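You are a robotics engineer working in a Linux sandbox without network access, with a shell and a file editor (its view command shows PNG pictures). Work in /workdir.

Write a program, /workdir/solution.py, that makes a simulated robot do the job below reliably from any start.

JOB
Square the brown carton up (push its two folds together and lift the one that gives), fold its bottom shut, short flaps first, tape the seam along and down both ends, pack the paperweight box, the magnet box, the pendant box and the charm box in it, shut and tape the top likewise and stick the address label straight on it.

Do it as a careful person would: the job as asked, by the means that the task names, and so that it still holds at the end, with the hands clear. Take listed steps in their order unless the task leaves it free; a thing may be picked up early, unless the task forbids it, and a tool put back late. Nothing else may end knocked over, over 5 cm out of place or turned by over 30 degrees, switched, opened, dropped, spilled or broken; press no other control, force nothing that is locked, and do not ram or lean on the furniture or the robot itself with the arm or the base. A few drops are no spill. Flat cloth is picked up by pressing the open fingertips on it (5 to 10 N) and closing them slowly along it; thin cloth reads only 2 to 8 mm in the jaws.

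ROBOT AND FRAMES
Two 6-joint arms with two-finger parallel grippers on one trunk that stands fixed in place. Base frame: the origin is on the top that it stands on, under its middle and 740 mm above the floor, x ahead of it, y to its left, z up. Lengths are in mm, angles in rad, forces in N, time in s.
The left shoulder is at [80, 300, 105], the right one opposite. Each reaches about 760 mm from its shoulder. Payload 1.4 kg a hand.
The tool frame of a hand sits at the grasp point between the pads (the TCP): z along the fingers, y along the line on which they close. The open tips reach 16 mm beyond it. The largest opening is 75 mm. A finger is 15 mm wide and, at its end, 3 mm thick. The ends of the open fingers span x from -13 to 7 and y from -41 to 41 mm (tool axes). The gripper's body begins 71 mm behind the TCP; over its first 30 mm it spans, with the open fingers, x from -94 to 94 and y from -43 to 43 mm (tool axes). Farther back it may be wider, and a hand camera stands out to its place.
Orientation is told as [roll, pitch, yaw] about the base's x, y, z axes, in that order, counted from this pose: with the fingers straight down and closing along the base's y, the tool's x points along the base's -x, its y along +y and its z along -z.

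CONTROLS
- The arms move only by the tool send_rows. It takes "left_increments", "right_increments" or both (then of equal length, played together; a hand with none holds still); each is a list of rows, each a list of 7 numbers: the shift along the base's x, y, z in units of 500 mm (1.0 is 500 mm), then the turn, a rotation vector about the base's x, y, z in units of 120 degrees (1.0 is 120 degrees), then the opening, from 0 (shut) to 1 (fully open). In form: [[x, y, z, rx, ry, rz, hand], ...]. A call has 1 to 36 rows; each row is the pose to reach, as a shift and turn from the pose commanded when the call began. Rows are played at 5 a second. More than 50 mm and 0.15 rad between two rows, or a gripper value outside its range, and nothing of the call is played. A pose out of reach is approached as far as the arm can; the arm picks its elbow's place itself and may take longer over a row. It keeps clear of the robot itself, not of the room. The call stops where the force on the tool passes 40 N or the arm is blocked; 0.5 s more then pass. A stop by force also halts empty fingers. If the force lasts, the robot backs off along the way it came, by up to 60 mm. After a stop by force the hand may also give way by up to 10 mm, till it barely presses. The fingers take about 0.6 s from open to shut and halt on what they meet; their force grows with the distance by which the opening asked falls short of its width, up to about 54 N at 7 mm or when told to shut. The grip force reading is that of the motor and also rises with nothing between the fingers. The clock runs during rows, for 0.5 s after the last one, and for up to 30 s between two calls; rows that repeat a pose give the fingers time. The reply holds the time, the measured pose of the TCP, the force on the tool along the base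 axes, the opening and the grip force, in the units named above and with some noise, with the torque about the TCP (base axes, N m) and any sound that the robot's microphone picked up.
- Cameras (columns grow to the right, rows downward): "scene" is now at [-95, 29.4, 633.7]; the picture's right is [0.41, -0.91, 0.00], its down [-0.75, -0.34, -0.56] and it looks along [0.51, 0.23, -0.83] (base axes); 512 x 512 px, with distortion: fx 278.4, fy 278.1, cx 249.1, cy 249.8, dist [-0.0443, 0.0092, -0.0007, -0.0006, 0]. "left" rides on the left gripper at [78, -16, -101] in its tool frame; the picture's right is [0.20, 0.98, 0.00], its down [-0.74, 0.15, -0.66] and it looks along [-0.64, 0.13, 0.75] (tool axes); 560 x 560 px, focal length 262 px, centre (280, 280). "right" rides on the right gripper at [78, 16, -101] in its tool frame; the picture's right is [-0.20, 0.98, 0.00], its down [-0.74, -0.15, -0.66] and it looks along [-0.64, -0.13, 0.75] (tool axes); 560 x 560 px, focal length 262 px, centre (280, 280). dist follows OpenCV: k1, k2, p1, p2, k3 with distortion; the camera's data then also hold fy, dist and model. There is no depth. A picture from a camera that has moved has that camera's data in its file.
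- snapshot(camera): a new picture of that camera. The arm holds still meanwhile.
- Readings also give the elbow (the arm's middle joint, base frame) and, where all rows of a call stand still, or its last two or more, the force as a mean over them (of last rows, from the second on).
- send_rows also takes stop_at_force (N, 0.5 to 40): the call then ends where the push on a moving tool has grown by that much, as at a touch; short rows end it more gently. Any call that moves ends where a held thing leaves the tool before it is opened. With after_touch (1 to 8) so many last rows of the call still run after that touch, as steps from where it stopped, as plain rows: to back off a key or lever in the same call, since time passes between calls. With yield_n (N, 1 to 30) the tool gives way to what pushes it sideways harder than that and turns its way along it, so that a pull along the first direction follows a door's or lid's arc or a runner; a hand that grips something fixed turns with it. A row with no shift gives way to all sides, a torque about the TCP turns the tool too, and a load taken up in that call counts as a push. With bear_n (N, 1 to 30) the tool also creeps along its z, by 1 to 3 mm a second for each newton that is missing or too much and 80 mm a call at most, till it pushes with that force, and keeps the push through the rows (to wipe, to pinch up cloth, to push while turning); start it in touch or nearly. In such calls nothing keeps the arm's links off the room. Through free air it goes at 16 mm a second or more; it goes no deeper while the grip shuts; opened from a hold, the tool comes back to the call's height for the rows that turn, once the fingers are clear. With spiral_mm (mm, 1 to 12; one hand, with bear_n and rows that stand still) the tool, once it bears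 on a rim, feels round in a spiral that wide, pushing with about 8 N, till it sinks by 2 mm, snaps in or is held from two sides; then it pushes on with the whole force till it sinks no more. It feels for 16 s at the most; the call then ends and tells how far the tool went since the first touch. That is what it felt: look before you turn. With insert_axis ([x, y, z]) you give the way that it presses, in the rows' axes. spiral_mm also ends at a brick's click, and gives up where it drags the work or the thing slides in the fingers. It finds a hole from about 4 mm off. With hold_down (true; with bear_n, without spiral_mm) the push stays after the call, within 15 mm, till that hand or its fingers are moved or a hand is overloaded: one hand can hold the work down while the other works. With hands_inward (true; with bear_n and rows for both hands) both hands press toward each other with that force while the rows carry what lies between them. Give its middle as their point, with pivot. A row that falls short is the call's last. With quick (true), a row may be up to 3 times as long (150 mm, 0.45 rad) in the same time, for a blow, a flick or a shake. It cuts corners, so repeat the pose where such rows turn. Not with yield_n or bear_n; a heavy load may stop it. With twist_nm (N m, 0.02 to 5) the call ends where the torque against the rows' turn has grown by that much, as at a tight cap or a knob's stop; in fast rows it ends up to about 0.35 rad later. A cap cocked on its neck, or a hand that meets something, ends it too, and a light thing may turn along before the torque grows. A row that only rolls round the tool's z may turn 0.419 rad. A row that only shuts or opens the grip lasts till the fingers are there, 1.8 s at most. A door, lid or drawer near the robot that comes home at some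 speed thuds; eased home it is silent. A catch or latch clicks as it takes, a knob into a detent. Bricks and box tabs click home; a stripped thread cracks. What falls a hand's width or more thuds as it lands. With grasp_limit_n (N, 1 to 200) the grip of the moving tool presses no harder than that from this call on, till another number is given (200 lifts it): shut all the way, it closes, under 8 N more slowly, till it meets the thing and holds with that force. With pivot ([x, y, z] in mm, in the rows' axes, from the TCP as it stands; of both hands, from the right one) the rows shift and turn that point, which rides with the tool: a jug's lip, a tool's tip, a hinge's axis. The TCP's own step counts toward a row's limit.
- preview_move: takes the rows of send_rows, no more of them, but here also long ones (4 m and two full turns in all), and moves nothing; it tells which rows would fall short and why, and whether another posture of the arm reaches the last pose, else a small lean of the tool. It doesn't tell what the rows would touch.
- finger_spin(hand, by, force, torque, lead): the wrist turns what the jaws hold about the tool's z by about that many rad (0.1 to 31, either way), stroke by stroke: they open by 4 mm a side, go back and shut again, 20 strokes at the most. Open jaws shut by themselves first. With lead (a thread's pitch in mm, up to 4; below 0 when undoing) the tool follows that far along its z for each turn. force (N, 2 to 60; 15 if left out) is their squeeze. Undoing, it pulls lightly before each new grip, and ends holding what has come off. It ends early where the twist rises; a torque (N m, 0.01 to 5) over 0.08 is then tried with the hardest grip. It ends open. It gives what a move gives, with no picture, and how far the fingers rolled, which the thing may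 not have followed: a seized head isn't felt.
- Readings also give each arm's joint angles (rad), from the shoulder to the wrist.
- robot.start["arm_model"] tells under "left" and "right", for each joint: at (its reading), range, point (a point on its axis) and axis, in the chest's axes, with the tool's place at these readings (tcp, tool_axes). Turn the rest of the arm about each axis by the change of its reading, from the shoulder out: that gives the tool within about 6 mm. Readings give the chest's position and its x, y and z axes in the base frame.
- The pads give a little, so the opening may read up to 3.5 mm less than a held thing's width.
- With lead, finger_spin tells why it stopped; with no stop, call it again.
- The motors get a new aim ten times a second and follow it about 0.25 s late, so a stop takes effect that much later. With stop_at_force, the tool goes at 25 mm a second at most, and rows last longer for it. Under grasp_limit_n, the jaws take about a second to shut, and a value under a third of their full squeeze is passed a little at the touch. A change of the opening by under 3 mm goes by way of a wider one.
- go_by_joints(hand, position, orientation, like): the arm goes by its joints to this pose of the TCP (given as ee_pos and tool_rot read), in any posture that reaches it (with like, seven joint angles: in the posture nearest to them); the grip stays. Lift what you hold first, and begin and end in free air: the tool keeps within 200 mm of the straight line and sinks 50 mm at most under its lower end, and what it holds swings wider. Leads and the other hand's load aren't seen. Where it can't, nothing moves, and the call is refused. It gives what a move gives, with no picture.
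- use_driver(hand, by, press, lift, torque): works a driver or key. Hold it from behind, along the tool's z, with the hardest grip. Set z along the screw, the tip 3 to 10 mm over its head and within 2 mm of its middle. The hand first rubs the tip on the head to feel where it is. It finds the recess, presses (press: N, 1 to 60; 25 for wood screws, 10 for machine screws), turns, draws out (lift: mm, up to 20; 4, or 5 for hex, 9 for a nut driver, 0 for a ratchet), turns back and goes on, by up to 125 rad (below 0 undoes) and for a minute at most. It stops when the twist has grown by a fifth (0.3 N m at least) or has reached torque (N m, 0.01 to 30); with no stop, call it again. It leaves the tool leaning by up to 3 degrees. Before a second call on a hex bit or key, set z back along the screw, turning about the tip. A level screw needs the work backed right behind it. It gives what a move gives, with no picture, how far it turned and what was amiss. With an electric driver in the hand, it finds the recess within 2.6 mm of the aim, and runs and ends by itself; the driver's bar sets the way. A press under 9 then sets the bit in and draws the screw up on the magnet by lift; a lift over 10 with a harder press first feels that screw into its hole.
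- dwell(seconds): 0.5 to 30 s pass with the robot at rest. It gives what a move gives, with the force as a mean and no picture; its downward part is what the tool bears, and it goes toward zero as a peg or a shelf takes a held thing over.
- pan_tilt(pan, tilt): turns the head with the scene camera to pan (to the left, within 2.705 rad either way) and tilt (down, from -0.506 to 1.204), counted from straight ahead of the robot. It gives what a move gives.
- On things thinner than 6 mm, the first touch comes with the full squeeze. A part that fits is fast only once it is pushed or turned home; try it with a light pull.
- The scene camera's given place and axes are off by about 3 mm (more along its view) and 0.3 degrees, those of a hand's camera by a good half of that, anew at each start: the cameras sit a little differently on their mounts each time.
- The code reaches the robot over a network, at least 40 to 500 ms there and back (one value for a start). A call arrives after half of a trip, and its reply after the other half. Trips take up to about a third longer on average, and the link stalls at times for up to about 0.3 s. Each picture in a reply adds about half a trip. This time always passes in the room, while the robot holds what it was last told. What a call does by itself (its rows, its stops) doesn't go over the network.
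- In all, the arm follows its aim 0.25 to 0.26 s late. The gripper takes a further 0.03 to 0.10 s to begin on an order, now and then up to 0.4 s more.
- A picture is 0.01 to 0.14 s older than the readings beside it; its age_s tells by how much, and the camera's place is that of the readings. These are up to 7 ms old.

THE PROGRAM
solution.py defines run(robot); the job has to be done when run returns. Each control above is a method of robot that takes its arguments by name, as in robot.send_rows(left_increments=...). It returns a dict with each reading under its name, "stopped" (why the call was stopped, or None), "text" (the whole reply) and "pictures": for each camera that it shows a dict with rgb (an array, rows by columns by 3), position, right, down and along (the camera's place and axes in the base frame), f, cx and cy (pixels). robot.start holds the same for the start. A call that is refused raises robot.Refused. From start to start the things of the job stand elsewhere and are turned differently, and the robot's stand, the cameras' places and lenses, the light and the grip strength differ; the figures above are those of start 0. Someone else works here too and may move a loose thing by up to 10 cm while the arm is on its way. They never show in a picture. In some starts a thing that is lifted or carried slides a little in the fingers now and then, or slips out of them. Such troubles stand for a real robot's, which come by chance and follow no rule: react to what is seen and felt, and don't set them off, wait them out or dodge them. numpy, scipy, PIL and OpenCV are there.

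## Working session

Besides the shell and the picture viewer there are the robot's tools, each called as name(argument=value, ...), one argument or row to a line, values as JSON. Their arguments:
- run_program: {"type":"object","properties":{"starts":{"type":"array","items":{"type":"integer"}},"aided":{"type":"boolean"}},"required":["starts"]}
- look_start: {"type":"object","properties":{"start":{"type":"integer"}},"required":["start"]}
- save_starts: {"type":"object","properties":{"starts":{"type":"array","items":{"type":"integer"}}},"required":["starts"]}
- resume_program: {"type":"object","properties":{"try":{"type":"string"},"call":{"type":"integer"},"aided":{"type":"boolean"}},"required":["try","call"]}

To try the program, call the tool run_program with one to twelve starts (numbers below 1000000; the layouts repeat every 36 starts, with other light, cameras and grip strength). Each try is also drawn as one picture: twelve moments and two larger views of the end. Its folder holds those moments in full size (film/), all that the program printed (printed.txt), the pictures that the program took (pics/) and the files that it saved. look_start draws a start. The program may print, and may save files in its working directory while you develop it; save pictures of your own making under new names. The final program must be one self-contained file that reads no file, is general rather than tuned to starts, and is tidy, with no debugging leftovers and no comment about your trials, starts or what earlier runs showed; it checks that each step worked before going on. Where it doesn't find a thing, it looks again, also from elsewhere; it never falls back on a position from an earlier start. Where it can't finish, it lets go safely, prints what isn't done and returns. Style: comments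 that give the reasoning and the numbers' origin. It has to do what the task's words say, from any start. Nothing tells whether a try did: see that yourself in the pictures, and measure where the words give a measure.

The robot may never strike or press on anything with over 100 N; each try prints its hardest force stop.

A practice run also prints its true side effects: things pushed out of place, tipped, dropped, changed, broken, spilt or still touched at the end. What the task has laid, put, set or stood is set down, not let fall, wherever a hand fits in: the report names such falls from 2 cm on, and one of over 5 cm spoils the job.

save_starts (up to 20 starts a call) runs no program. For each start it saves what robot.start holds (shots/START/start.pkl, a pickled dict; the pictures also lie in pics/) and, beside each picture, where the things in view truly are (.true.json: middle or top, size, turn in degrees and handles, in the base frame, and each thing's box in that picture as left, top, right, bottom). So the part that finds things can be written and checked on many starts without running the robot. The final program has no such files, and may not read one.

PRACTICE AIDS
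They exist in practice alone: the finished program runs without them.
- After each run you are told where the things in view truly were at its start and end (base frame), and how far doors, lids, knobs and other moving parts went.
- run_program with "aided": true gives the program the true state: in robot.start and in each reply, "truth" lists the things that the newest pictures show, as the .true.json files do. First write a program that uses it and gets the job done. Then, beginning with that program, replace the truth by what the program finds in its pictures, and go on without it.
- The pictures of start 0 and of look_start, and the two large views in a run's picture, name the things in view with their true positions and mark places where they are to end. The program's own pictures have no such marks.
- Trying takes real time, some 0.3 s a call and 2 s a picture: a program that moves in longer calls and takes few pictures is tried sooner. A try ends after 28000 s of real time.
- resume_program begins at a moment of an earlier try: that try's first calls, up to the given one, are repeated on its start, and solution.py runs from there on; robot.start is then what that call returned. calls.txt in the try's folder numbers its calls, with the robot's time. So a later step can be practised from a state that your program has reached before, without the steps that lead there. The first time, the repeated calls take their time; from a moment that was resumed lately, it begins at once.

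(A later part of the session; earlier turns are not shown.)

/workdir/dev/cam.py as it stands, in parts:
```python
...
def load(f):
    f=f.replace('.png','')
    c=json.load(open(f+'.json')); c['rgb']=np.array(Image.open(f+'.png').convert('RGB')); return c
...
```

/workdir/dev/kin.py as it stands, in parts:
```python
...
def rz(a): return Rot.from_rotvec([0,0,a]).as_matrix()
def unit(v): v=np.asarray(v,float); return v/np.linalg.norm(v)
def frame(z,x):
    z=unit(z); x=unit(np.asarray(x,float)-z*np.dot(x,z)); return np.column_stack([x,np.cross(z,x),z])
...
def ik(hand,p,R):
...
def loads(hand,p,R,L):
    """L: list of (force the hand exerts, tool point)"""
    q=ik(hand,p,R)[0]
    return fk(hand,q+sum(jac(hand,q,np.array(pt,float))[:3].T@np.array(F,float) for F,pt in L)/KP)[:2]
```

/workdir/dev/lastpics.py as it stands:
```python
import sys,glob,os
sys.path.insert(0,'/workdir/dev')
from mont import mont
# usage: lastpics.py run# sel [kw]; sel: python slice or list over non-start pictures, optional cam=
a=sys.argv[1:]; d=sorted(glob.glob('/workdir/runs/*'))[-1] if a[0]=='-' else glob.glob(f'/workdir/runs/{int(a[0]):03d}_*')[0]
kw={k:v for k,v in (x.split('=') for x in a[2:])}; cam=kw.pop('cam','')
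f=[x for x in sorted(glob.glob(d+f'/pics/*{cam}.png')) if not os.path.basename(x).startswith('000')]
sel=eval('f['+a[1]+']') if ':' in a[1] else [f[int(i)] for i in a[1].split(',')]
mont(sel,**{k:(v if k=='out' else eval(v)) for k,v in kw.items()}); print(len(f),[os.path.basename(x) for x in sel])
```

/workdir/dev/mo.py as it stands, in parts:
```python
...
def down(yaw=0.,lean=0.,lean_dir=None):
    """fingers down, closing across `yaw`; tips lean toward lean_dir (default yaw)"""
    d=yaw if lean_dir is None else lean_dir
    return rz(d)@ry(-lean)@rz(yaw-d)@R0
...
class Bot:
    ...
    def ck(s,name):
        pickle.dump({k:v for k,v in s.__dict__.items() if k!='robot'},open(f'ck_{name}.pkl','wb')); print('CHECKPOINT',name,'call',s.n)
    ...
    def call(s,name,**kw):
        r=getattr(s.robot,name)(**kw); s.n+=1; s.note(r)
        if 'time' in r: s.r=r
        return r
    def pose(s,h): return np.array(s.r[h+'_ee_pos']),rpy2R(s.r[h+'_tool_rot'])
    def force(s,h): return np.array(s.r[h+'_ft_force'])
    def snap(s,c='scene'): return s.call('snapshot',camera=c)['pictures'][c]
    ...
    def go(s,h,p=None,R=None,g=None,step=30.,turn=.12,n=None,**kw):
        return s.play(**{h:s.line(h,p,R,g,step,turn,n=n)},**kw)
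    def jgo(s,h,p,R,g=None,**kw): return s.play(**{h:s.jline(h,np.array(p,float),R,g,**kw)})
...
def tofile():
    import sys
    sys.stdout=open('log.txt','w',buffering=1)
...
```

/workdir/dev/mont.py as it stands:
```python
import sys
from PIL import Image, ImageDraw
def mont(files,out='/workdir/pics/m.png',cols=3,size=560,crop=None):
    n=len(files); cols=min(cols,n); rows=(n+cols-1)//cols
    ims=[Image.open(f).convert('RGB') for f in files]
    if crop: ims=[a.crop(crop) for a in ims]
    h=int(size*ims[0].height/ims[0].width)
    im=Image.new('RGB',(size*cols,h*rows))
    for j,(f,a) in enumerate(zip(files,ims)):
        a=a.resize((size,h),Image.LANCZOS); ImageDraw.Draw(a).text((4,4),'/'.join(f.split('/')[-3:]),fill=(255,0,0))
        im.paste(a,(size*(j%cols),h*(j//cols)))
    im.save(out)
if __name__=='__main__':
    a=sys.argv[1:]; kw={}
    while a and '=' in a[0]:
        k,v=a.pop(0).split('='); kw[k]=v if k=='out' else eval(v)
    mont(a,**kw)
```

resume_program(
  try="017_start13",
  call=31,
  aided=true,
)

```text
start 13: the program ran to its end; ended at 57 s after 29 calls; force stops 0; side effects: order carton left bottom is still touched; order gun is still touched; picture: runs/018_start13/film.png
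truly, at the start (base frame, mm): brown carton middle [247.0, -187.0, 2.0], turned 98.0 degrees; paperweight box middle [182.0, -502.0, 28.0], turned -129.0 degrees; brown carton inside top [292.0, -181.0, 74.0], turned 98.0 degrees; magnet box middle [115.0, -576.0, 28.0], turned -137.0 degrees; pendant box middle [257.0, -568.0, 28.0], turned -134.0 degrees; charm box middle [190.0, -643.0, 28.0], turned -126.0 degrees; address label middle [277.0, 312.0, 75.0], turned 121.0 degrees; brown carton left bottom flap middle [333.0, -205.0, 8.0], turned to 0.0 degrees (shut 90.0, open 0.0); label feeder middle [254.0, 299.0, 38.0], turned 121.0 degrees; brown carton front bottom flap middle [333.0, -175.0, 2.0], turned to 0.0 degrees (shut 90.0, open 0.0); brown carton left wall middle [252.0, -217.0, 8.0], turned to 2.0 degrees (shut 90.0, open 0.0); brown carton left top flap middle [170.0, -229.0, 8.0], turned to 0.0 degrees (shut 90.0, open 0.0); brown carton front top flap middle [162.0, -199.0, 2.0], turned to 0.0 degrees (shut 90.0, open 0.0); red tape gun middle [208.0, 115.0, 29.0], turned -175.0 degrees; brown carton back bottom flap middle [313.0, -37.0, 11.0], turned to 0.0 degrees (shut 90.0, open 0.0); brown carton back wall middle [228.0, -49.0, 11.0], turned to 178.0 degrees (shut 90.0, open 0.0)
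truly, at the end (base frame, mm): brown carton middle [248.0, -187.0, 2.0], turned 98.0 degrees; brown carton inside top [292.0, -181.0, 73.0], turned 98.0 degrees; magnet box middle [115.0, -576.0, 28.0], turned -137.0 degrees; charm box middle [190.0, -643.0, 28.0], turned -126.0 degrees; address label middle [277.0, 312.0, 75.0], turned 121.0 degrees; brown carton left bottom flap middle [334.0, -205.0, 8.0], turned to 0.2 degrees (shut 90.0, open 0.0); brown carton front bottom flap middle [333.0, -175.0, 2.0], turned to 0.1 degrees (shut 90.0, open 0.0); red tape gun middle [159.0, -123.0, 117.0], turned 33.0 degrees; brown carton left wall middle [252.0, -217.0, 8.0], turned to 2.0 degrees (shut 90.0, open 0.0); brown carton left top flap middle [171.0, -229.0, 8.0], turned to 0.0 degrees (shut 90.0, open 0.0); brown carton front top flap middle [162.0, -199.0, 2.0], turned to 0.0 degrees (shut 90.0, open 0.0); brown carton back top flap middle [142.0, -61.0, 10.0], turned to 0.6 degrees (shut 90.0, open 0.0); brown carton back bottom flap middle [313.0, -36.0, 10.0], turned to 0.0 degrees (shut 90.0, open 0.0); brown carton back wall middle [228.0, -48.0, 11.0], turned to 178.0 degrees (shut 90.0, open 0.0); leaflet middle [-192.0, -141.0, 133.0], turned 93.0 degrees; goods board middle [186.0, -572.0, 4.0], turned -132.0 degrees
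truly, parts that move: brown carton left bottom flap turns from 90 (shut) to 0 (open) degrees: 0 at the start, 0 to 0.2 on the way, 0.2 at the end; brown carton front bottom flap turns from 90 (shut) to 0 (open) degrees: 0 at the start, 0 to 0.1 on the way, 0.1 at the end; brown carton left wall turns from 90 (shut) to 0 (open) degrees: 2 at the start, 2 to 2 on the way, 2 at the end; brown carton left top flap turns from 90 (shut) to 0 (open) degrees: 0 at the start, 0 to 0 on the way, 0 at the end; brown carton front top flap turns from 90 (shut) to 0 (open) degrees: 0 at the start, 0 to 0 on the way, 0 at the end; brown carton back bottom flap turns from 90 (shut) to 0 (open) degrees: 0 at the start, 0 to 0 on the way, 0 at the end; brown carton back wall turns from 90 (shut) to 0 (open) degrees: 178 at the start, 178 to 178 on the way, 178 at the end; brown carton back top flap turns from 90 (shut) to 0 (open) degrees: 0 at the start, 0 to 0.6 on the way, 0.6 at the end
```

```bash
cd /workdir; dev/log; python dev/lastpics.py - 0:12 size=380 cols=4 cam=scene 'crop=(130,100,430,400)' out=/workdir/pics/m2.png;  python dev/lastpics.py - -8: size=380 cols=4 cam=right
```

```text
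/workdir/runs/018_start13 19:15
 [36]  l p [284.8 -67.  282.4] lag [  6.2  -2.1 -43.5] [7.3 4.2 0.5] F [ 2.8 -1.  -2.6] w 21.9 49.2
 [36]  r p [ 318.1 -220.9   23.8] lag [ 5.   1.9 13.8] [ 0.7 -1.1 -0.1] F [-0.4  0.   9.8] w 38.1 0.6
above roller [ 204.  -113.1   66.8] F [ 1.3  0.5 -1.9] T [0.15, -0.08, 0.05]
    red tape gun {'centre': [234.0, -82.0, 215.0], 'yaw': -150.0, 'tilt': 91, 'foot_top_z': [57.0, 374.0], 'handles': [[298.0, -46.0, 276.0]]}
CHECKPOINT above call 39
touch roller [ 203.1 -102.7   16.2] F [ 0.2  0.3 -3.5] T [0.06, -0.16, 0.03]
    red tape gun {'centre': [233.0, -80.0, 167.0], 'yaw': -154.0, 'tilt': 88, 'foot_top_z': [7.0, 327.0], 'handles': [[297.0, -48.0, 229.0]]}
40 roller [233.3 -83.6  15.8] F [-2.1  1.1 -2.3] T [0.08, -0.06, 0.07]
    red tape gun {'centre': [264.0, -60.0, 166.0], 'yaw': -154.0, 'tilt': 88, 'foot_top_z': [7.0, 326.0], 'handles': [[328.0, -27.0, 228.0]]}
110 roller [293.3 -49.   16. ] F [-3.2  1.4 -0.8] T [0.11, -0.06, -0.02]
    red tape gun {'centre': [324.0, -25.0, 167.0], 'yaw': -154.0, 'tilt': 89, 'foot_top_z': [7.0, 326.0], 'handles': [[388.0, 8.0, 229.0]]}
CHECKPOINT laid call 48
100deg roller [290.9 -50.4  17.2] F [-1.5  3.5 -3.8] T [-0.02, -0.12, -0.04]
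    red tape gun {'centre': [215.0, -88.0, 156.0], 'yaw': 42.0, 'tilt': 88, 'foot_top_z': [-6.0, 319.0], 'handles': [[219.0, -90.0, 251.0]]}
130deg roller [293.4 -52.3  21.2] F [-0.3  2.1 -0.8] T [0.11, -0.15, -0.05]
    red tape gun {'centre': [170.0, -116.0, 105.0], 'yaw': 33.0, 'tilt': 89, 'foot_top_z': [-55.0, 264.0], 'handles': [[133.0, -140.0, 189.0]]}
  >> 55 left hand out of reach, approached as far as the arm can: row 6 (row 6: the arm would meet the robot's body; short by 12.0 mm and 0.052 rad) | the left wrist leant on something, up to 8 N
150deg roller [297.1 -65.2  38. ] F [1.4 2.6 4.9] T [0.03, 0.11, 0.01]
    red tape gun {'centre': [163.0, -129.0, 100.0], 'yaw': 29.0, 'tilt': 95, 'foot_top_z': [-54.0, 254.0], 'handles': [[114.0, -153.0, 177.0]]}
  >> 58 the left wrist leant on something, up to 8 N
up roller [297.  -52.5  69.1] F [ 0.7  1.  -5.9] T [-0.14, 0.14, 0.0]
    red tape gun {'centre': [160.0, -123.0, 117.0], 'yaw': 33.0, 'tilt': 90, 'foot_top_z': [-27.0, 260.0], 'handles': [[107.0, -158.0, 188.0]]}
9 ['036_scene.png', '045_scene.png', '048_scene.png', '051_scene.png', '054_scene.png', '057_scene.png', '060_scene.png', '063_scene.png', '066_scene.png']
8 ['046_right.png', '049_right.png', '052_right.png', '055_right.png', '058_right.png', '061_right.png', '064_right.png', '067_right.png']
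```

View /workdir/pics/m2.png

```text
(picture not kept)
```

```bash
cd /workdir; python dev/lastpics.py 18 -8: size=380 cols=4 cam=right
```

```text
8 ['046_right.png', '049_right.png', '052_right.png', '055_right.png', '058_right.png', '061_right.png', '064_right.png', '067_right.png']
```

View /workdir/pics/m.png

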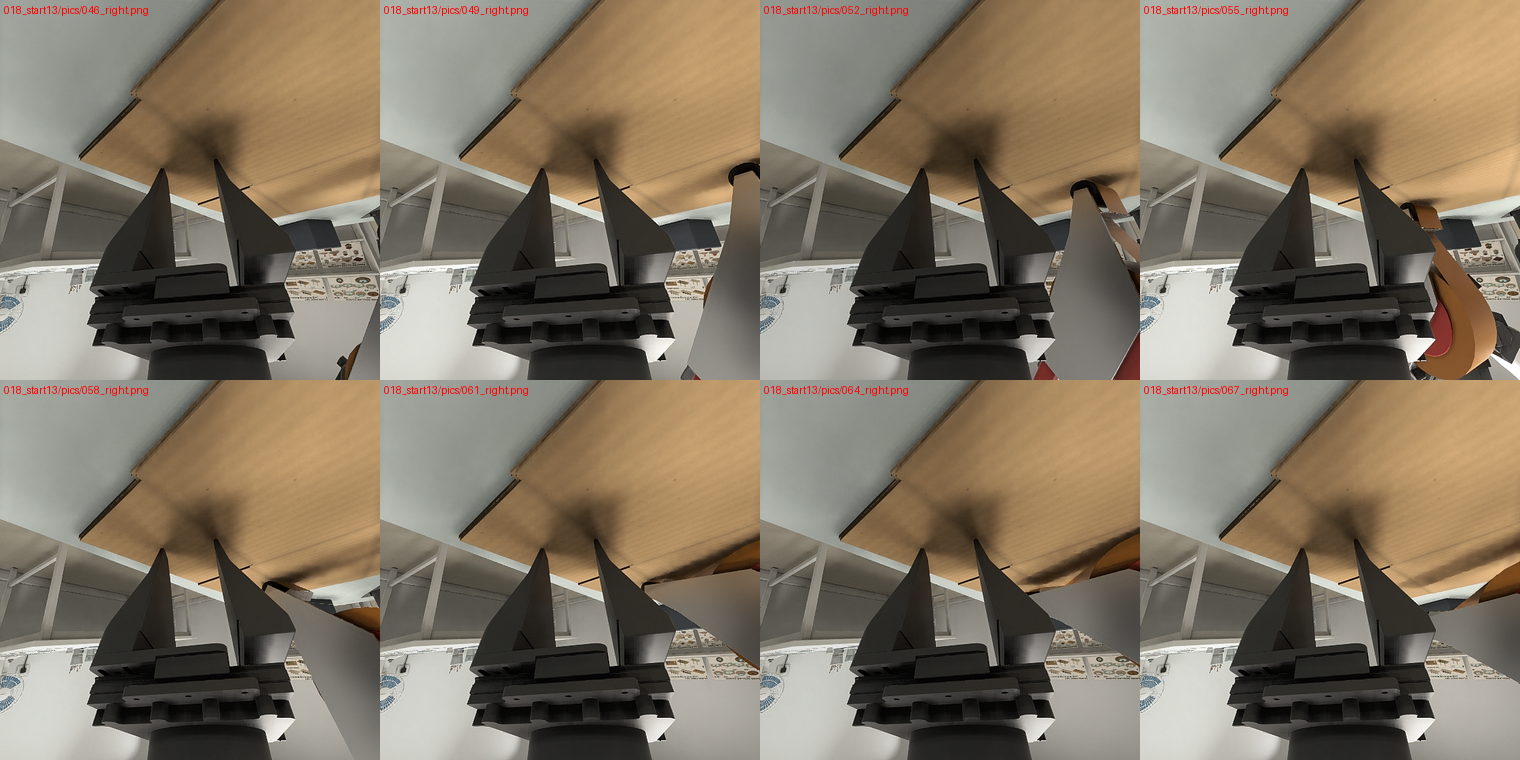

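```bash
cd /workdir; cat > solution.py <<'E'
import sys; sys.path.insert(0,'/workdir/dev')
from mo import *
def run(robot):
    tofile()
    b=Bot(robot,('018_start13','above')); up=np.array([0,0,1.])
    ps=np.radians(-60); psi=np.array([np.cos(ps),np.sin(ps),0]); s=np.cross(up,psi); RO=np.array([181,32,-2.])
    O=np.array([200,-110,20.])
    def at(t,z,beta,f=0,ft=0):
        be=np.radians(beta); R=frame(psi,-(np.cos(be)*s+np.sin(be)*up)); p=O+t*s+z*up-R@RO
        return (*loads('left',p,R,[(4*up,(45,0,0)),(-f*up+ft*s,RO)]),0)
    def to(*a,**k): b.go('left',*at(*a)[:2],**k)
    def rep(tag):
        p,R=b.pose('left'); print(tag,'roller',p+R@RO,'F',b.force('left'),'T',b.r['left_torque']); b.tr('gun','tape'); b.snap('right')
    to(-20,30,65); to(-20,0,65,0,step=8); to(-20,0,65,7,step=8); b.call('dwell',seconds=1); rep('touch7')
    to(30,0,65,7,step=8); rep('30')
    to(30,0,65,14,step=8); b.call('dwell',seconds=1); rep('touch14')
    to(110,0,65,14,step=8); rep('110'); b.ck('laid')
    to(110,0,65,0,step=8); to(110,40,65,0,step=8); rep('up')
E
```

```text
(no output)
```

resume_program(
  try="018_start13",
  call=39,
  aided=true,
)

```text
start 13: the program ran to its end; ended at 63 s after 20 calls; force stops 0; side effects: order carton left bottom is still touched; order gun is still touched; picture: runs/019_start13/film.png
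truly, at the start (base frame, mm): brown carton middle [247.0, -187.0, 2.0], turned 98.0 degrees; paperweight box middle [182.0, -502.0, 28.0], turned -129.0 degrees; brown carton inside top [292.0, -181.0, 74.0], turned 98.0 degrees; magnet box middle [115.0, -576.0, 28.0], turned -137.0 degrees; pendant box middle [257.0, -568.0, 28.0], turned -134.0 degrees; charm box middle [190.0, -643.0, 28.0], turned -126.0 degrees; address label middle [277.0, 312.0, 75.0], turned 121.0 degrees; brown carton left bottom flap middle [333.0, -205.0, 8.0], turned to 0.0 degrees (shut 90.0, open 0.0); label feeder middle [254.0, 299.0, 38.0], turned 121.0 degrees; brown carton front bottom flap middle [333.0, -175.0, 2.0], turned to 0.0 degrees (shut 90.0, open 0.0); brown carton left wall middle [252.0, -217.0, 8.0], turned to 2.0 degrees (shut 90.0, open 0.0); brown carton left top flap middle [170.0, -229.0, 8.0], turned to 0.0 degrees (shut 90.0, open 0.0); brown carton front top flap middle [162.0, -199.0, 2.0], turned to 0.0 degrees (shut 90.0, open 0.0); red tape gun middle [208.0, 115.0, 29.0], turned -175.0 degrees; brown carton back bottom flap middle [313.0, -37.0, 11.0], turned to 0.0 degrees (shut 90.0, open 0.0); brown carton back wall middle [228.0, -49.0, 11.0], turned to 178.0 degrees (shut 90.0, open 0.0)
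truly, at the end (base frame, mm): brown carton middle [248.0, -187.0, 2.0], turned 98.0 degrees; brown carton inside top [292.0, -181.0, 74.0], turned 98.0 degrees; magnet box middle [115.0, -576.0, 28.0], turned -137.0 degrees; charm box middle [190.0, -643.0, 28.0], turned -126.0 degrees; address label middle [277.0, 312.0, 75.0], turned 121.0 degrees; brown carton left bottom flap middle [334.0, -205.0, 8.0], turned to 0.2 degrees (shut 90.0, open 0.0); brown carton front bottom flap middle [333.0, -175.0, 2.0], turned to 0.1 degrees (shut 90.0, open 0.0); red tape gun middle [294.0, -45.0, 204.0], turned -157.0 degrees; brown carton left wall middle [252.0, -217.0, 8.0], turned to 2.0 degrees (shut 90.0, open 0.0); brown carton left top flap middle [171.0, -229.0, 8.0], turned to 0.0 degrees (shut 90.0, open 0.0); brown carton front top flap middle [163.0, -199.0, 2.0], turned to 0.0 degrees (shut 90.0, open 0.0); brown carton back bottom flap middle [313.0, -36.0, 11.0], turned to 0.0 degrees (shut 90.0, open 0.0); brown carton back wall middle [228.0, -49.0, 11.0], turned to 178.0 degrees (shut 90.0, open 0.0); brown carton back top flap middle [142.0, -61.0, 10.0], turned to 0.5 degrees (shut 90.0, open 0.0); goods board middle [186.0, -572.0, 4.0], turned -132.0 degrees; label feeder middle [254.0, 299.0, 38.0], turned 121.0 degrees
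truly, parts that move: brown carton left bottom flap turns from 90 (shut) to 0 (open) degrees: 0 at the start, 0 to 0.2 on the way, 0.2 at the end; brown carton front bottom flap turns from 90 (shut) to 0 (open) degrees: 0 at the start, 0 to 0.1 on the way, 0.1 at the end; brown carton left wall turns from 90 (shut) to 0 (open) degrees: 2 at the start, 2 to 2 on the way, 2 at the end; brown carton left top flap turns from 90 (shut) to 0 (open) degrees: 0 at the start, 0 to 0 on the way, 0 at the end; brown carton front top flap turns from 90 (shut) to 0 (open) degrees: 0 at the start, 0 to 0 on the way, 0 at the end; brown carton back bottom flap turns from 90 (shut) to 0 (open) degrees: 0 at the start, 0 to 0 on the way, 0 at the end; brown carton back wall turns from 90 (shut) to 0 (open) degrees: 178 at the start, 178 to 178 on the way, 178 at the end; brown carton back top flap turns from 90 (shut) to 0 (open) degrees: 0 at the start, 0 to 0.5 on the way, 0.5 at the end
```

```bash
cd /workdir; dev/log; python dev/lastpics.py - -5: size=300 cols=5 cam=scene 'crop=(180,170,380,370)' out=/workdir/pics/m2.png;  python dev/lastpics.py - -5: size=300 cols=5 cam=right 'crop=(300,170,560,430)'; python -c "
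from PIL import Image
a=Image.open('pics/m2.png');b=Image.open('pics/m.png');c=Image.new('RGB',(1500,600));c.paste(a,(0,0));c.paste(b,(0,300));c.save('pics/m.png')"
```

```text
/workdir/runs/019_start13 19:21
touch7 roller [ 185.6 -112.7   13.5] F [0.  0.5 3.2] T [0.06, 0.12, 0.01]
    red tape gun {'centre': [182.0, -110.0, 174.0], 'yaw': -154.0, 'tilt': 88, 'foot_top_z': [8.0, 340.0], 'handles': [[231.0, -85.0, 252.0]]}
30 roller [224.4 -92.7  13.2] F [-0.1 -2.3  0.7] T [-0.18, 0.1, 0.07]
    red tape gun {'centre': [222.0, -89.0, 174.0], 'yaw': -154.0, 'tilt': 89, 'foot_top_z': [8.0, 340.0], 'handles': [[271.0, -65.0, 251.0]]}
  >> 49 stopped in row 10 (left hand): the arm was blocked; the commanded pose is now the measured one
touch14 roller [223.5 -91.4  14.3] F [0.3 0.5 0.2] T [-0.06, 0.03, 0.01]
    red tape gun {'centre': [223.0, -87.0, 174.0], 'yaw': -155.0, 'tilt': 88, 'foot_top_z': [8.0, 340.0], 'handles': [[273.0, -62.0, 251.0]]}
110 roller [284.4 -51.2   9.6] F [-1.7 -1.1  8.9] T [-0.33, 0.61, 0.02]
    red tape gun {'centre': [286.0, -49.0, 173.0], 'yaw': -156.0, 'tilt': 88, 'foot_top_z': [7.0, 340.0], 'handles': [[337.0, -25.0, 250.0]]}
CHECKPOINT laid call 55
up roller [294.3 -47.2  46.5] F [-0.3  0.  -6.9] T [-0.01, -0.19, 0.01]
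    red tape gun {'centre': [294.0, -45.0, 204.0], 'yaw': -157.0, 'tilt': 87, 'foot_top_z': [37.0, 371.0], 'handles': [[343.0, -22.0, 283.0]]}
5 ['054_scene.png', '057_scene.png', '062_scene.png', '065_scene.png', '070_scene.png']
6 ['055_right.png', '058_right.png', '063_right.png', '066_right.png', '071_right.png']
```

View /workdir/pics/m.png

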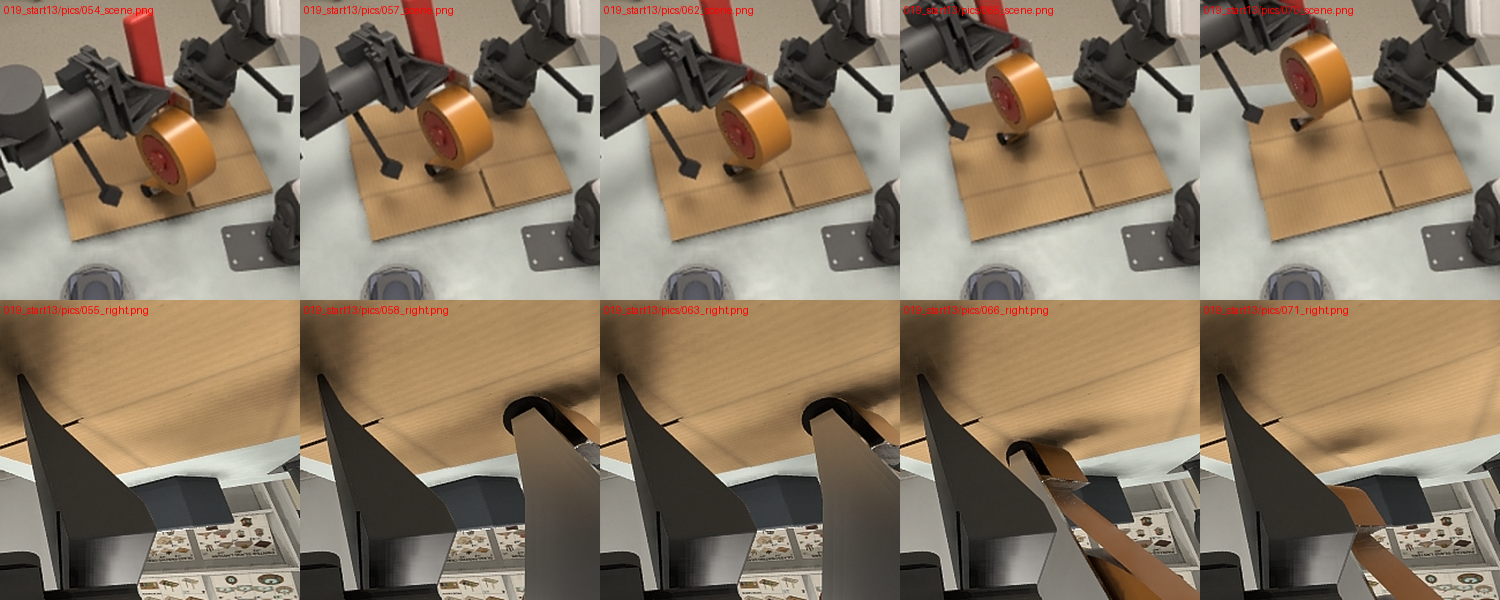

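```bash
cd /workdir; cat > solution.py <<'E'
import sys; sys.path.insert(0,'/workdir/dev')
from mo import *
def run(robot):
    tofile()
    b=Bot(robot,('018_start13','above')); up=np.array([0,0,1.])
    ps=np.radians(-82); psi=np.array([np.cos(ps),np.sin(ps),0]); s=np.cross(up,psi); RO=np.array([181,32,-2.])
    O=np.array([252,-222,16.])
    def at(t,z,beta,f=0,ft=0):
        be=np.radians(beta); R=frame(psi,-(np.cos(be)*s+np.sin(be)*up)); p=O+t*s+z*up-R@RO
        return (*loads('left',p,R,[(4*up,(45,0,0)),(-f*up+ft*s,RO)]),0)
    def to(*a,**k): b.go('left',*at(*a)[:2],**k)
    def rep(tag):
        p,R=b.pose('left'); print(tag,'roller',p+R@RO,'F',b.force('left'),'T',b.r['left_torque']); b.tr('gun','tape'); b.snap('right')
    b.go('right',b.pose('right')[0]+up*60,b.pose('right')[1],g=1)
    b.jgo('right',np.array([300,-430,130.]),frame([-.3,.5,-.8],[0,1,.5]) if 0 else down(-.9,.1))
    to(-10,30,65); to(-10,0,65,0,step=8); to(-10,0,65,8,step=8); b.call('dwell',seconds=1); rep('touch8')
    to(30,0,65,8,step=8); rep('30')
    to(90,0,65,8,step=8); rep('90'); b.ck('laid')
    to(90,0,65,0,step=8); to(90,40,65,0,step=8); rep('up')
    to(-10,30,25); to(-10,0,25,0,step=8); to(-10,0,25,6,step=8); b.call('dwell',seconds=1); to(70,0,25,6,step=8); rep('low')
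    to(70,40,25,0,step=8); rep('up')
E
```

```text
(no output)
```

resume_program(
  try="018_start13",
  call=39,
  aided=true,
)

```text
start 13: the program ran to its end; ended at 75 s after 28 calls; force stops 0; side effects: order gun is still touched; picture: runs/020_start13/film.png
truly, at the start (base frame, mm): brown carton middle [247.0, -187.0, 2.0], turned 98.0 degrees; paperweight box middle [182.0, -502.0, 28.0], turned -129.0 degrees; brown carton inside top [292.0, -181.0, 74.0], turned 98.0 degrees; magnet box middle [115.0, -576.0, 28.0], turned -137.0 degrees; pendant box middle [257.0, -568.0, 28.0], turned -134.0 degrees; charm box middle [190.0, -643.0, 28.0], turned -126.0 degrees; address label middle [277.0, 312.0, 75.0], turned 121.0 degrees; brown carton left bottom flap middle [333.0, -205.0, 8.0], turned to 0.0 degrees (shut 90.0, open 0.0); label feeder middle [254.0, 299.0, 38.0], turned 121.0 degrees; brown carton front bottom flap middle [333.0, -175.0, 2.0], turned to 0.0 degrees (shut 90.0, open 0.0); brown carton left wall middle [252.0, -217.0, 8.0], turned to 2.0 degrees (shut 90.0, open 0.0); brown carton left top flap middle [170.0, -229.0, 8.0], turned to 0.0 degrees (shut 90.0, open 0.0); brown carton front top flap middle [162.0, -199.0, 2.0], turned to 0.0 degrees (shut 90.0, open 0.0); red tape gun middle [208.0, 115.0, 29.0], turned -175.0 degrees; brown carton back bottom flap middle [313.0, -37.0, 11.0], turned to 0.0 degrees (shut 90.0, open 0.0); brown carton back wall middle [228.0, -49.0, 11.0], turned to 178.0 degrees (shut 90.0, open 0.0)
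truly, at the end (base frame, mm): paperweight box middle [182.0, -502.0, 28.0], turned -129.0 degrees; brown carton inside top [282.0, -176.0, 74.0], turned 97.0 degrees; magnet box middle [115.0, -576.0, 28.0], turned -137.0 degrees; pendant box middle [257.0, -568.0, 28.0], turned -134.0 degrees; charm box middle [190.0, -643.0, 28.0], turned -126.0 degrees; address label middle [277.0, 312.0, 75.0], turned 121.0 degrees; red tape gun middle [413.0, -197.0, 147.0], turned -175.0 degrees; brown carton left bottom flap middle [323.0, -201.0, 8.0], turned to 0.4 degrees (shut 90.0, open 0.0); brown carton front bottom flap middle [324.0, -171.0, 2.0], turned to 0.0 degrees (shut 90.0, open 0.0); goods board middle [186.0, -572.0, 4.0], turned -132.0 degrees; brown carton left wall middle [242.0, -211.0, 8.0], turned to 2.0 degrees (shut 90.0, open 0.0); brown carton back bottom flap middle [307.0, -32.0, 11.0], turned to 0.0 degrees (shut 90.0, open 0.0); brown carton left top flap middle [160.0, -221.0, 8.0], turned to 0.0 degrees (shut 90.0, open 0.0); brown carton front top flap middle [152.0, -192.0, 2.0], turned to 0.0 degrees (shut 90.0, open 0.0); brown carton back wall middle [221.0, -42.0, 11.0], turned to 178.0 degrees (shut 90.0, open 0.0); brown carton back top flap middle [136.0, -53.0, 11.0], turned to 0.0 degrees (shut 90.0, open 0.0)
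truly, parts that move: brown carton left bottom flap turns from 90 (shut) to 0 (open) degrees: 0 at the start, 0 to 0.4 on the way, 0.4 at the end; brown carton front bottom flap turns from 90 (shut) to 0 (open) degrees: 0 at the start, 0 to 0.1 on the way, 0 at the end; brown carton left wall turns from 90 (shut) to 0 (open) degrees: 2 at the start, 2 to 2 on the way, 2 at the end; brown carton left top flap turns from 90 (shut) to 0 (open) degrees: 0 at the start, 0 to 0 on the way, 0 at the end; brown carton front top flap turns from 90 (shut) to 0 (open) degrees: 0 at the start, 0 to 0 on the way, 0 at the end; brown carton back bottom flap turns from 90 (shut) to 0 (open) degrees: 0 at the start, 0 to 0 on the way, 0 at the end; brown carton back wall turns from 90 (shut) to 0 (open) degrees: 178 at the start, 178 to 178 on the way, 178 at the end; brown carton back top flap turns from 90 (shut) to 0 (open) degrees: 0 at the start, 0 to 0 on the way, 0 at the end
```

```bash
cd /workdir; dev/log; python dev/lastpics.py - -6: size=400 cols=3 cam=scene 'crop=(200,150,420,370)'
```

```text
/workdir/runs/020_start13 19:24
touch8 roller [ 246.3 -218.7   14. ] F [-1.2  1.8  3.9] T [0.22, 0.14, 0.04]
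    red tape gun {'centre': [246.0, -218.0, 171.0], 'yaw': -176.0, 'tilt': 88, 'foot_top_z': [5.0, 338.0], 'handles': [[300.0, -213.0, 250.0]]}
30 roller [ 275.2 -215.7   14.1] F [-2.5  2.2  3.6] T [0.01, 0.25, 0.12]
    red tape gun {'centre': [276.0, -215.0, 171.0], 'yaw': -177.0, 'tilt': 89, 'foot_top_z': [5.0, 337.0], 'handles': [[331.0, -211.0, 249.0]]}
90 roller [ 333.2 -207.7   14. ] F [-3.1  1.9  2.4] T [-0.08, 0.23, 0.08]
    red tape gun {'centre': [336.0, -207.0, 171.0], 'yaw': -177.0, 'tilt': 88, 'foot_top_z': [5.0, 337.0], 'handles': [[391.0, -203.0, 248.0]]}
CHECKPOINT laid call 53
up roller [ 338.2 -207.9   41.6] F [ 0.   0.1 -5.6] T [-0.05, -0.18, -0.03]
    red tape gun {'centre': [340.0, -209.0, 194.0], 'yaw': -180.0, 'tilt': 87, 'foot_top_z': [27.0, 361.0], 'handles': [[396.0, -206.0, 272.0]]}
low roller [ 318.  -213.4   17.3] F [-4.6  1.6  2.7] T [-0.04, 0.55, 0.07]
    red tape gun {'centre': [410.0, -197.0, 129.0], 'yaw': -175.0, 'tilt': 90, 'foot_top_z': [6.0, 253.0], 'handles': [[501.0, -188.0, 155.0]]}
up roller [ 320.1 -212.    38.9] F [-0.9 -0.2 -5.4] T [0.02, -0.32, -0.02]
    red tape gun {'centre': [413.0, -197.0, 147.0], 'yaw': -175.0, 'tilt': 88, 'foot_top_z': [24.0, 270.0], 'handles': [[504.0, -189.0, 172.0]]}
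6 ['058_scene.png', '061_scene.png', '064_scene.png', '069_scene.png', '077_scene.png', '080_scene.png']
```

View /workdir/pics/m.png

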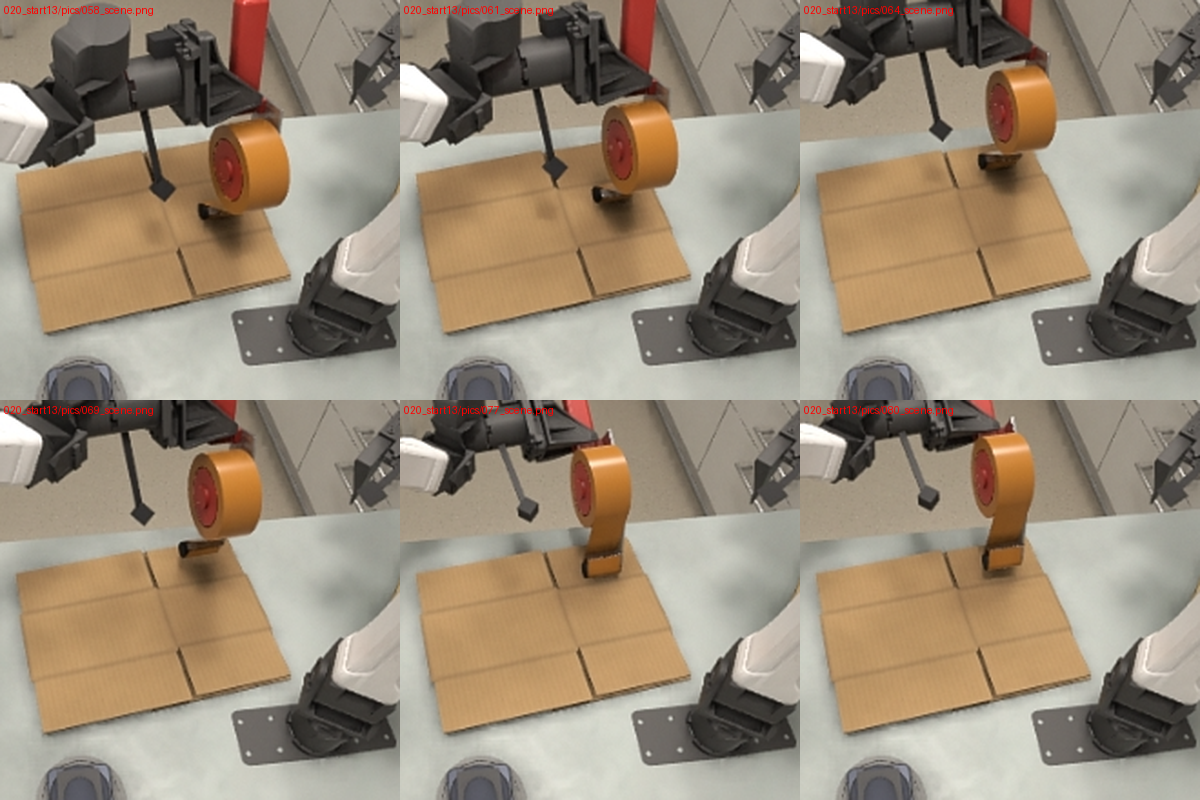

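```bash
cd /workdir; ls pics; ls runs/003_start0/pics runs/004_start13/pics | grep png | tr '\n' ' '; python dev/lastpics.py 3 0:20 size=250 cols=6
```

```text
m.png
m0.png
m1.png
m2.png
s0.png
000_left.png 000_right.png 000_scene.png 003_left.png 005_left.png 008_left.png 010_left.png 012_left.png 015_left.png 017_left.png 019_scene.png 021_scene.png 000_left.png 000_right.png 000_scene.png 004_right.png 007_right.png 009_right.png 011_right.png 015_left.png 017_left.png 019_left.png 023_scene.png 9 ['003_left.png', '005_left.png', '008_left.png', '010_left.png', '012_left.png', '015_left.png', '017_left.png', '019_scene.png', '021_scene.png']
```

View /workdir/pics/m.png

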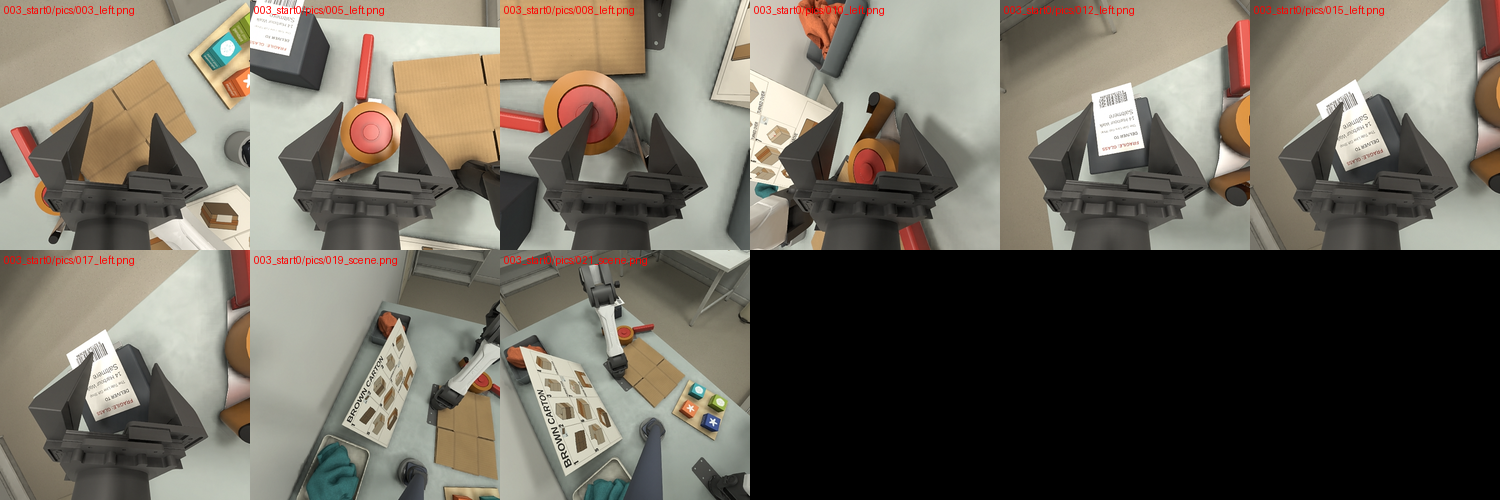

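```bash
cd /workdir; cat >> dev/mo.py <<'E'
def campose(h,at,eye,roll=None):
    """tool pose that puts the hand camera at eye, looking at `at` with the upper part of its picture; best reachable roll"""
    sg=1 if h=='left' else -1
    C=np.array([78,-16*sg,-101.]); al=unit([-.64,.13*sg,.75]); dn=unit([-.74,.15*sg,-.66]); look=unit(al-.4*dn)
    F=frame(look,dn); d=unit(np.array(at,float)-eye); best=None
    for r in np.arange(0,2*np.pi,.1):
        R=frame(d,[0.01,0.02,-1])@rz(r)@F.T; p=np.array(eye,float)-R@C; m=ik(h,p,R)[1]
        if best is None or m>best[0]: best=(m,p,R)
    return best[1],best[2],best[0]
E
cat > solution.py <<'E'
import sys; sys.path.insert(0,'/workdir/dev')
from mo import *
def run(robot):
    tofile()
    b=Bot(robot,('018_start13','above')); up=np.array([0,0,1.])
    ps=np.radians(-60); psi=np.array([np.cos(ps),np.sin(ps),0]); s=np.cross(up,psi); RO=np.array([181,32,-2.])
    b.go('right',b.pose('right')[0]+up*100,b.pose('right')[1],g=1)
    b.jgo('right',np.array([300,-430,200.]),down(-.5,.5))
    O=np.array([280,-60,200.])
    for beta in (90,30,-20):
        be=np.radians(beta); R=frame(psi,-(np.cos(be)*s+np.sin(be)*up)); b.jgo('left',O-R@RO,R)
        for eye in ((-20,-130,30),(-110,-110,60)) if beta!=-20 else ((-110,-110,60),):
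            p,R,m=campose('right',O,O+np.array(eye)*1.3); print(p,m)
            if m>0: b.jgo('right',p,R); b.snap('right')
    b.jgo('right',np.array([300,-430,300.]),down(-.5,1.))
    for eye in ((-60,-140,400),(-70,-240,330),(-70,-60,330)):
        p,R,m=campose('right',(-192,eye[1],133),eye); print(p,m)
    b.call('pan_tilt',pan=-2.2,tilt=1.2); b.snap()
E
```

```text
(no output)
```

resume_program(
  try="018_start13",
  call=39,
  aided=true,
)

```text
start 13: the program ran to its end; ended at 72 s after 18 calls; force stops 0; side effects: order gun is still touched; picture: runs/021_start13/film.png
truly, at the start (base frame, mm): brown carton middle [247.0, -187.0, 2.0], turned 98.0 degrees; paperweight box middle [182.0, -502.0, 28.0], turned -129.0 degrees; brown carton inside top [292.0, -181.0, 74.0], turned 98.0 degrees; magnet box middle [115.0, -576.0, 28.0], turned -137.0 degrees; pendant box middle [257.0, -568.0, 28.0], turned -134.0 degrees; charm box middle [190.0, -643.0, 28.0], turned -126.0 degrees; address label middle [277.0, 312.0, 75.0], turned 121.0 degrees; brown carton left bottom flap middle [333.0, -205.0, 8.0], turned to 0.0 degrees (shut 90.0, open 0.0); label feeder middle [254.0, 299.0, 38.0], turned 121.0 degrees; brown carton front bottom flap middle [333.0, -175.0, 2.0], turned to 0.0 degrees (shut 90.0, open 0.0); brown carton left wall middle [252.0, -217.0, 8.0], turned to 2.0 degrees (shut 90.0, open 0.0); brown carton left top flap middle [170.0, -229.0, 8.0], turned to 0.0 degrees (shut 90.0, open 0.0); brown carton front top flap middle [162.0, -199.0, 2.0], turned to 0.0 degrees (shut 90.0, open 0.0); red tape gun middle [208.0, 115.0, 29.0], turned -175.0 degrees; brown carton back bottom flap middle [313.0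, -37.0, 11.0], turned to 0.0 degrees (shut 90.0, open 0.0); brown carton back wall middle [228.0, -49.0, 11.0], turned to 178.0 degrees (shut 90.0, open 0.0)
truly, at the end (base frame, mm): paperweight box middle [182.0, -502.0, 28.0], turned -129.0 degrees; red tape gun middle [396.0, 16.0, 188.0], turned -153.0 degrees; brown carton back bottom flap middle [309.0, -33.0, 11.0], turned to 0.0 degrees (shut 90.0, open 0.0); brown carton back wall middle [223.0, -43.0, 11.0], turned to 178.0 degrees (shut 90.0, open 0.0); brown carton front bottom flap middle [325.0, -172.0, 2.0], turned to 0.1 degrees (shut 90.0, open 0.0); brown carton left bottom flap middle [325.0, -202.0, 8.0], turned to 0.3 degrees (shut 90.0, open 0.0); brown carton back top flap middle [137.0, -53.0, 11.0], turned to 0.0 degrees (shut 90.0, open 0.0); brown carton left wall middle [243.0, -212.0, 8.0], turned to 2.0 degrees (shut 90.0, open 0.0); goods board middle [186.0, -572.0, 4.0], turned -132.0 degrees; brown carton left top flap middle [161.0, -221.0, 8.0], turned to 0.0 degrees (shut 90.0, open 0.0); brown carton front top flap middle [154.0, -192.0, 2.0], turned to 0.0 degrees (shut 90.0, open 0.0)
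truly, parts that move: brown carton left bottom flap turns from 90 (shut) to 0 (open) degrees: 0 at the start, 0 to 0.3 on the way, 0.3 at the end; brown carton front bottom flap turns from 90 (shut) to 0 (open) degrees: 0 at the start, 0 to 0.1 on the way, 0.1 at the end; brown carton left wall turns from 90 (shut) to 0 (open) degrees: 2 at the start, 2 to 2 on the way, 2 at the end; brown carton left top flap turns from 90 (shut) to 0 (open) degrees: 0 at the start, 0 to 0 on the way, 0 at the end; brown carton front top flap turns from 90 (shut) to 0 (open) degrees: 0 at the start, 0 to 0 on the way, 0 at the end; brown carton back bottom flap turns from 90 (shut) to 0 (open) degrees: 0 at the start, 0 to 0 on the way, 0 at the end; brown carton back wall turns from 90 (shut) to 0 (open) degrees: 178 at the start, 178 to 178 on the way, 178 at the end; brown carton back top flap turns from 90 (shut) to 0 (open) degrees: 0 at the start, 0 to 0 on the way, 0 at the end
```

```bash
cd /workdir; dev/log; python dev/lastpics.py - -6: size=500 cols=3
```

```text
/workdir/runs/021_start13 19:26
[ 251.8 -100.6  246.8] 0.8269814738854961
[ 248.6 -145.9  249.5] 0.6490209309703104
[ 251.8 -100.6  246.8] 0.8269814738854961
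[ 248.6 -145.9  249.5] 0.6490209309703104
[ 248.6 -145.9  249.5] 0.6490209309703104
[ -82.1 -162.2  275.3] -0.054985628577421286
[-108.4 -269.   210.7] 0.14614752826530708
[-98.9 -66.9 204.9] 0.3598444924448081
7 ['056_right.png', '058_right.png', '062_right.png', '065_right.png', '068_right.png', '072_scene.png']
```

View /workdir/pics/m.png

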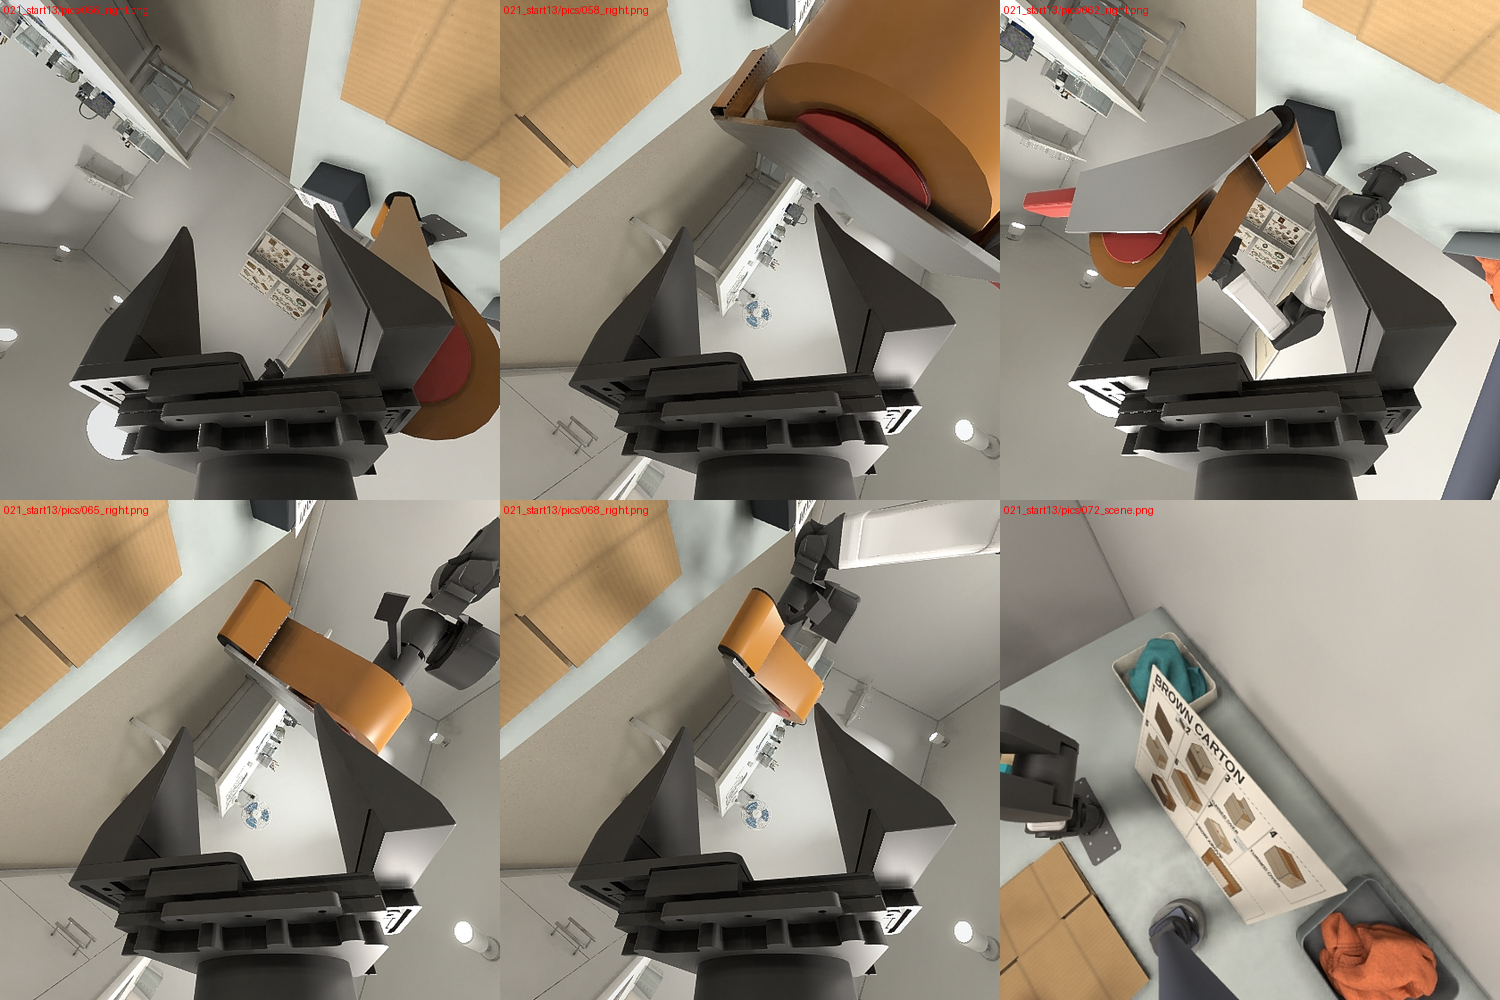

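```bash
cd /workdir
cat > dev/layouts.py <<'E'
import json,glob,numpy as np,cv2
def things(i):
    T={}
    for f in glob.glob(f'/workdir/shots/{i}/pics/*.true.json'):
        for t in json.load(open(f))['things']: T[t['name'].replace('brown carton ','')]=t
    return T
def box(c,yaw,sx,sy):
    a=np.radians(yaw); u=np.array([np.cos(a),np.sin(a)]); v=np.array([-u[1],u[0]]); c=np.array(c[:2])
    return [c+u*sx/2*i+v*sy/2*j for i,j in ((1,1),(1,-1),(-1,-1),(-1,1))]
if __name__=='__main__':
  S=.22; W,H=int(1600*S),int(620*S); im=np.full((H*9,W*4,3),255,np.uint8)
  for i in range(36):
    T=things(i); ox,oy=(i%4)*W,(i//4)*H
    def px(P): return np.array([[ox+(850-p[1])*S,oy+(520-p[0])*S] for p in P],np.int32)
    cv2.rectangle(im,(ox,oy),(ox+W,oy+H),(200,200,200)); cv2.putText(im,str(i),(ox+2,oy+14),0,.5,(0,0,0))
    for y in (300,0,-300): cv2.circle(im,tuple(map(int,px([(60 if y else 0,y)])[0])),9,(90,90,90),-1)
    for y in (0,200,-200): cv2.polylines(im,[px([(500,y),(100,y)])],False,(220,220,220))
    if 'inside' in T:
        t=T['inside']; a=np.radians(t['yaw']); u=np.array([np.cos(a),np.sin(a)]); w=np.array([u[1],-u[0]]); c=np.array(t['top'][:2])-45.5*w
        cv2.polylines(im,[px(box(c+70*u,t['yaw'],340,241))],True,(0,100,200),2); cv2.polylines(im,[px([c-100*u,c-100*u+120*w])],False,(255,0,0),2)
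    for k,col in (('red tape gun',(0,0,255)),('label feeder',(0,0,0)),('goods board',(0,160,0)),('address label',(200,0,200))):
        if k in T: t=T[k]; cv2.polylines(im,[px(box(t['centre'],t['yaw'],*t['size'][:2]))],True,col,1)
  cv2.imwrite('/workdir/pics/m.png',im)
E
python dev/layouts.py
```

```text
(no output)
```

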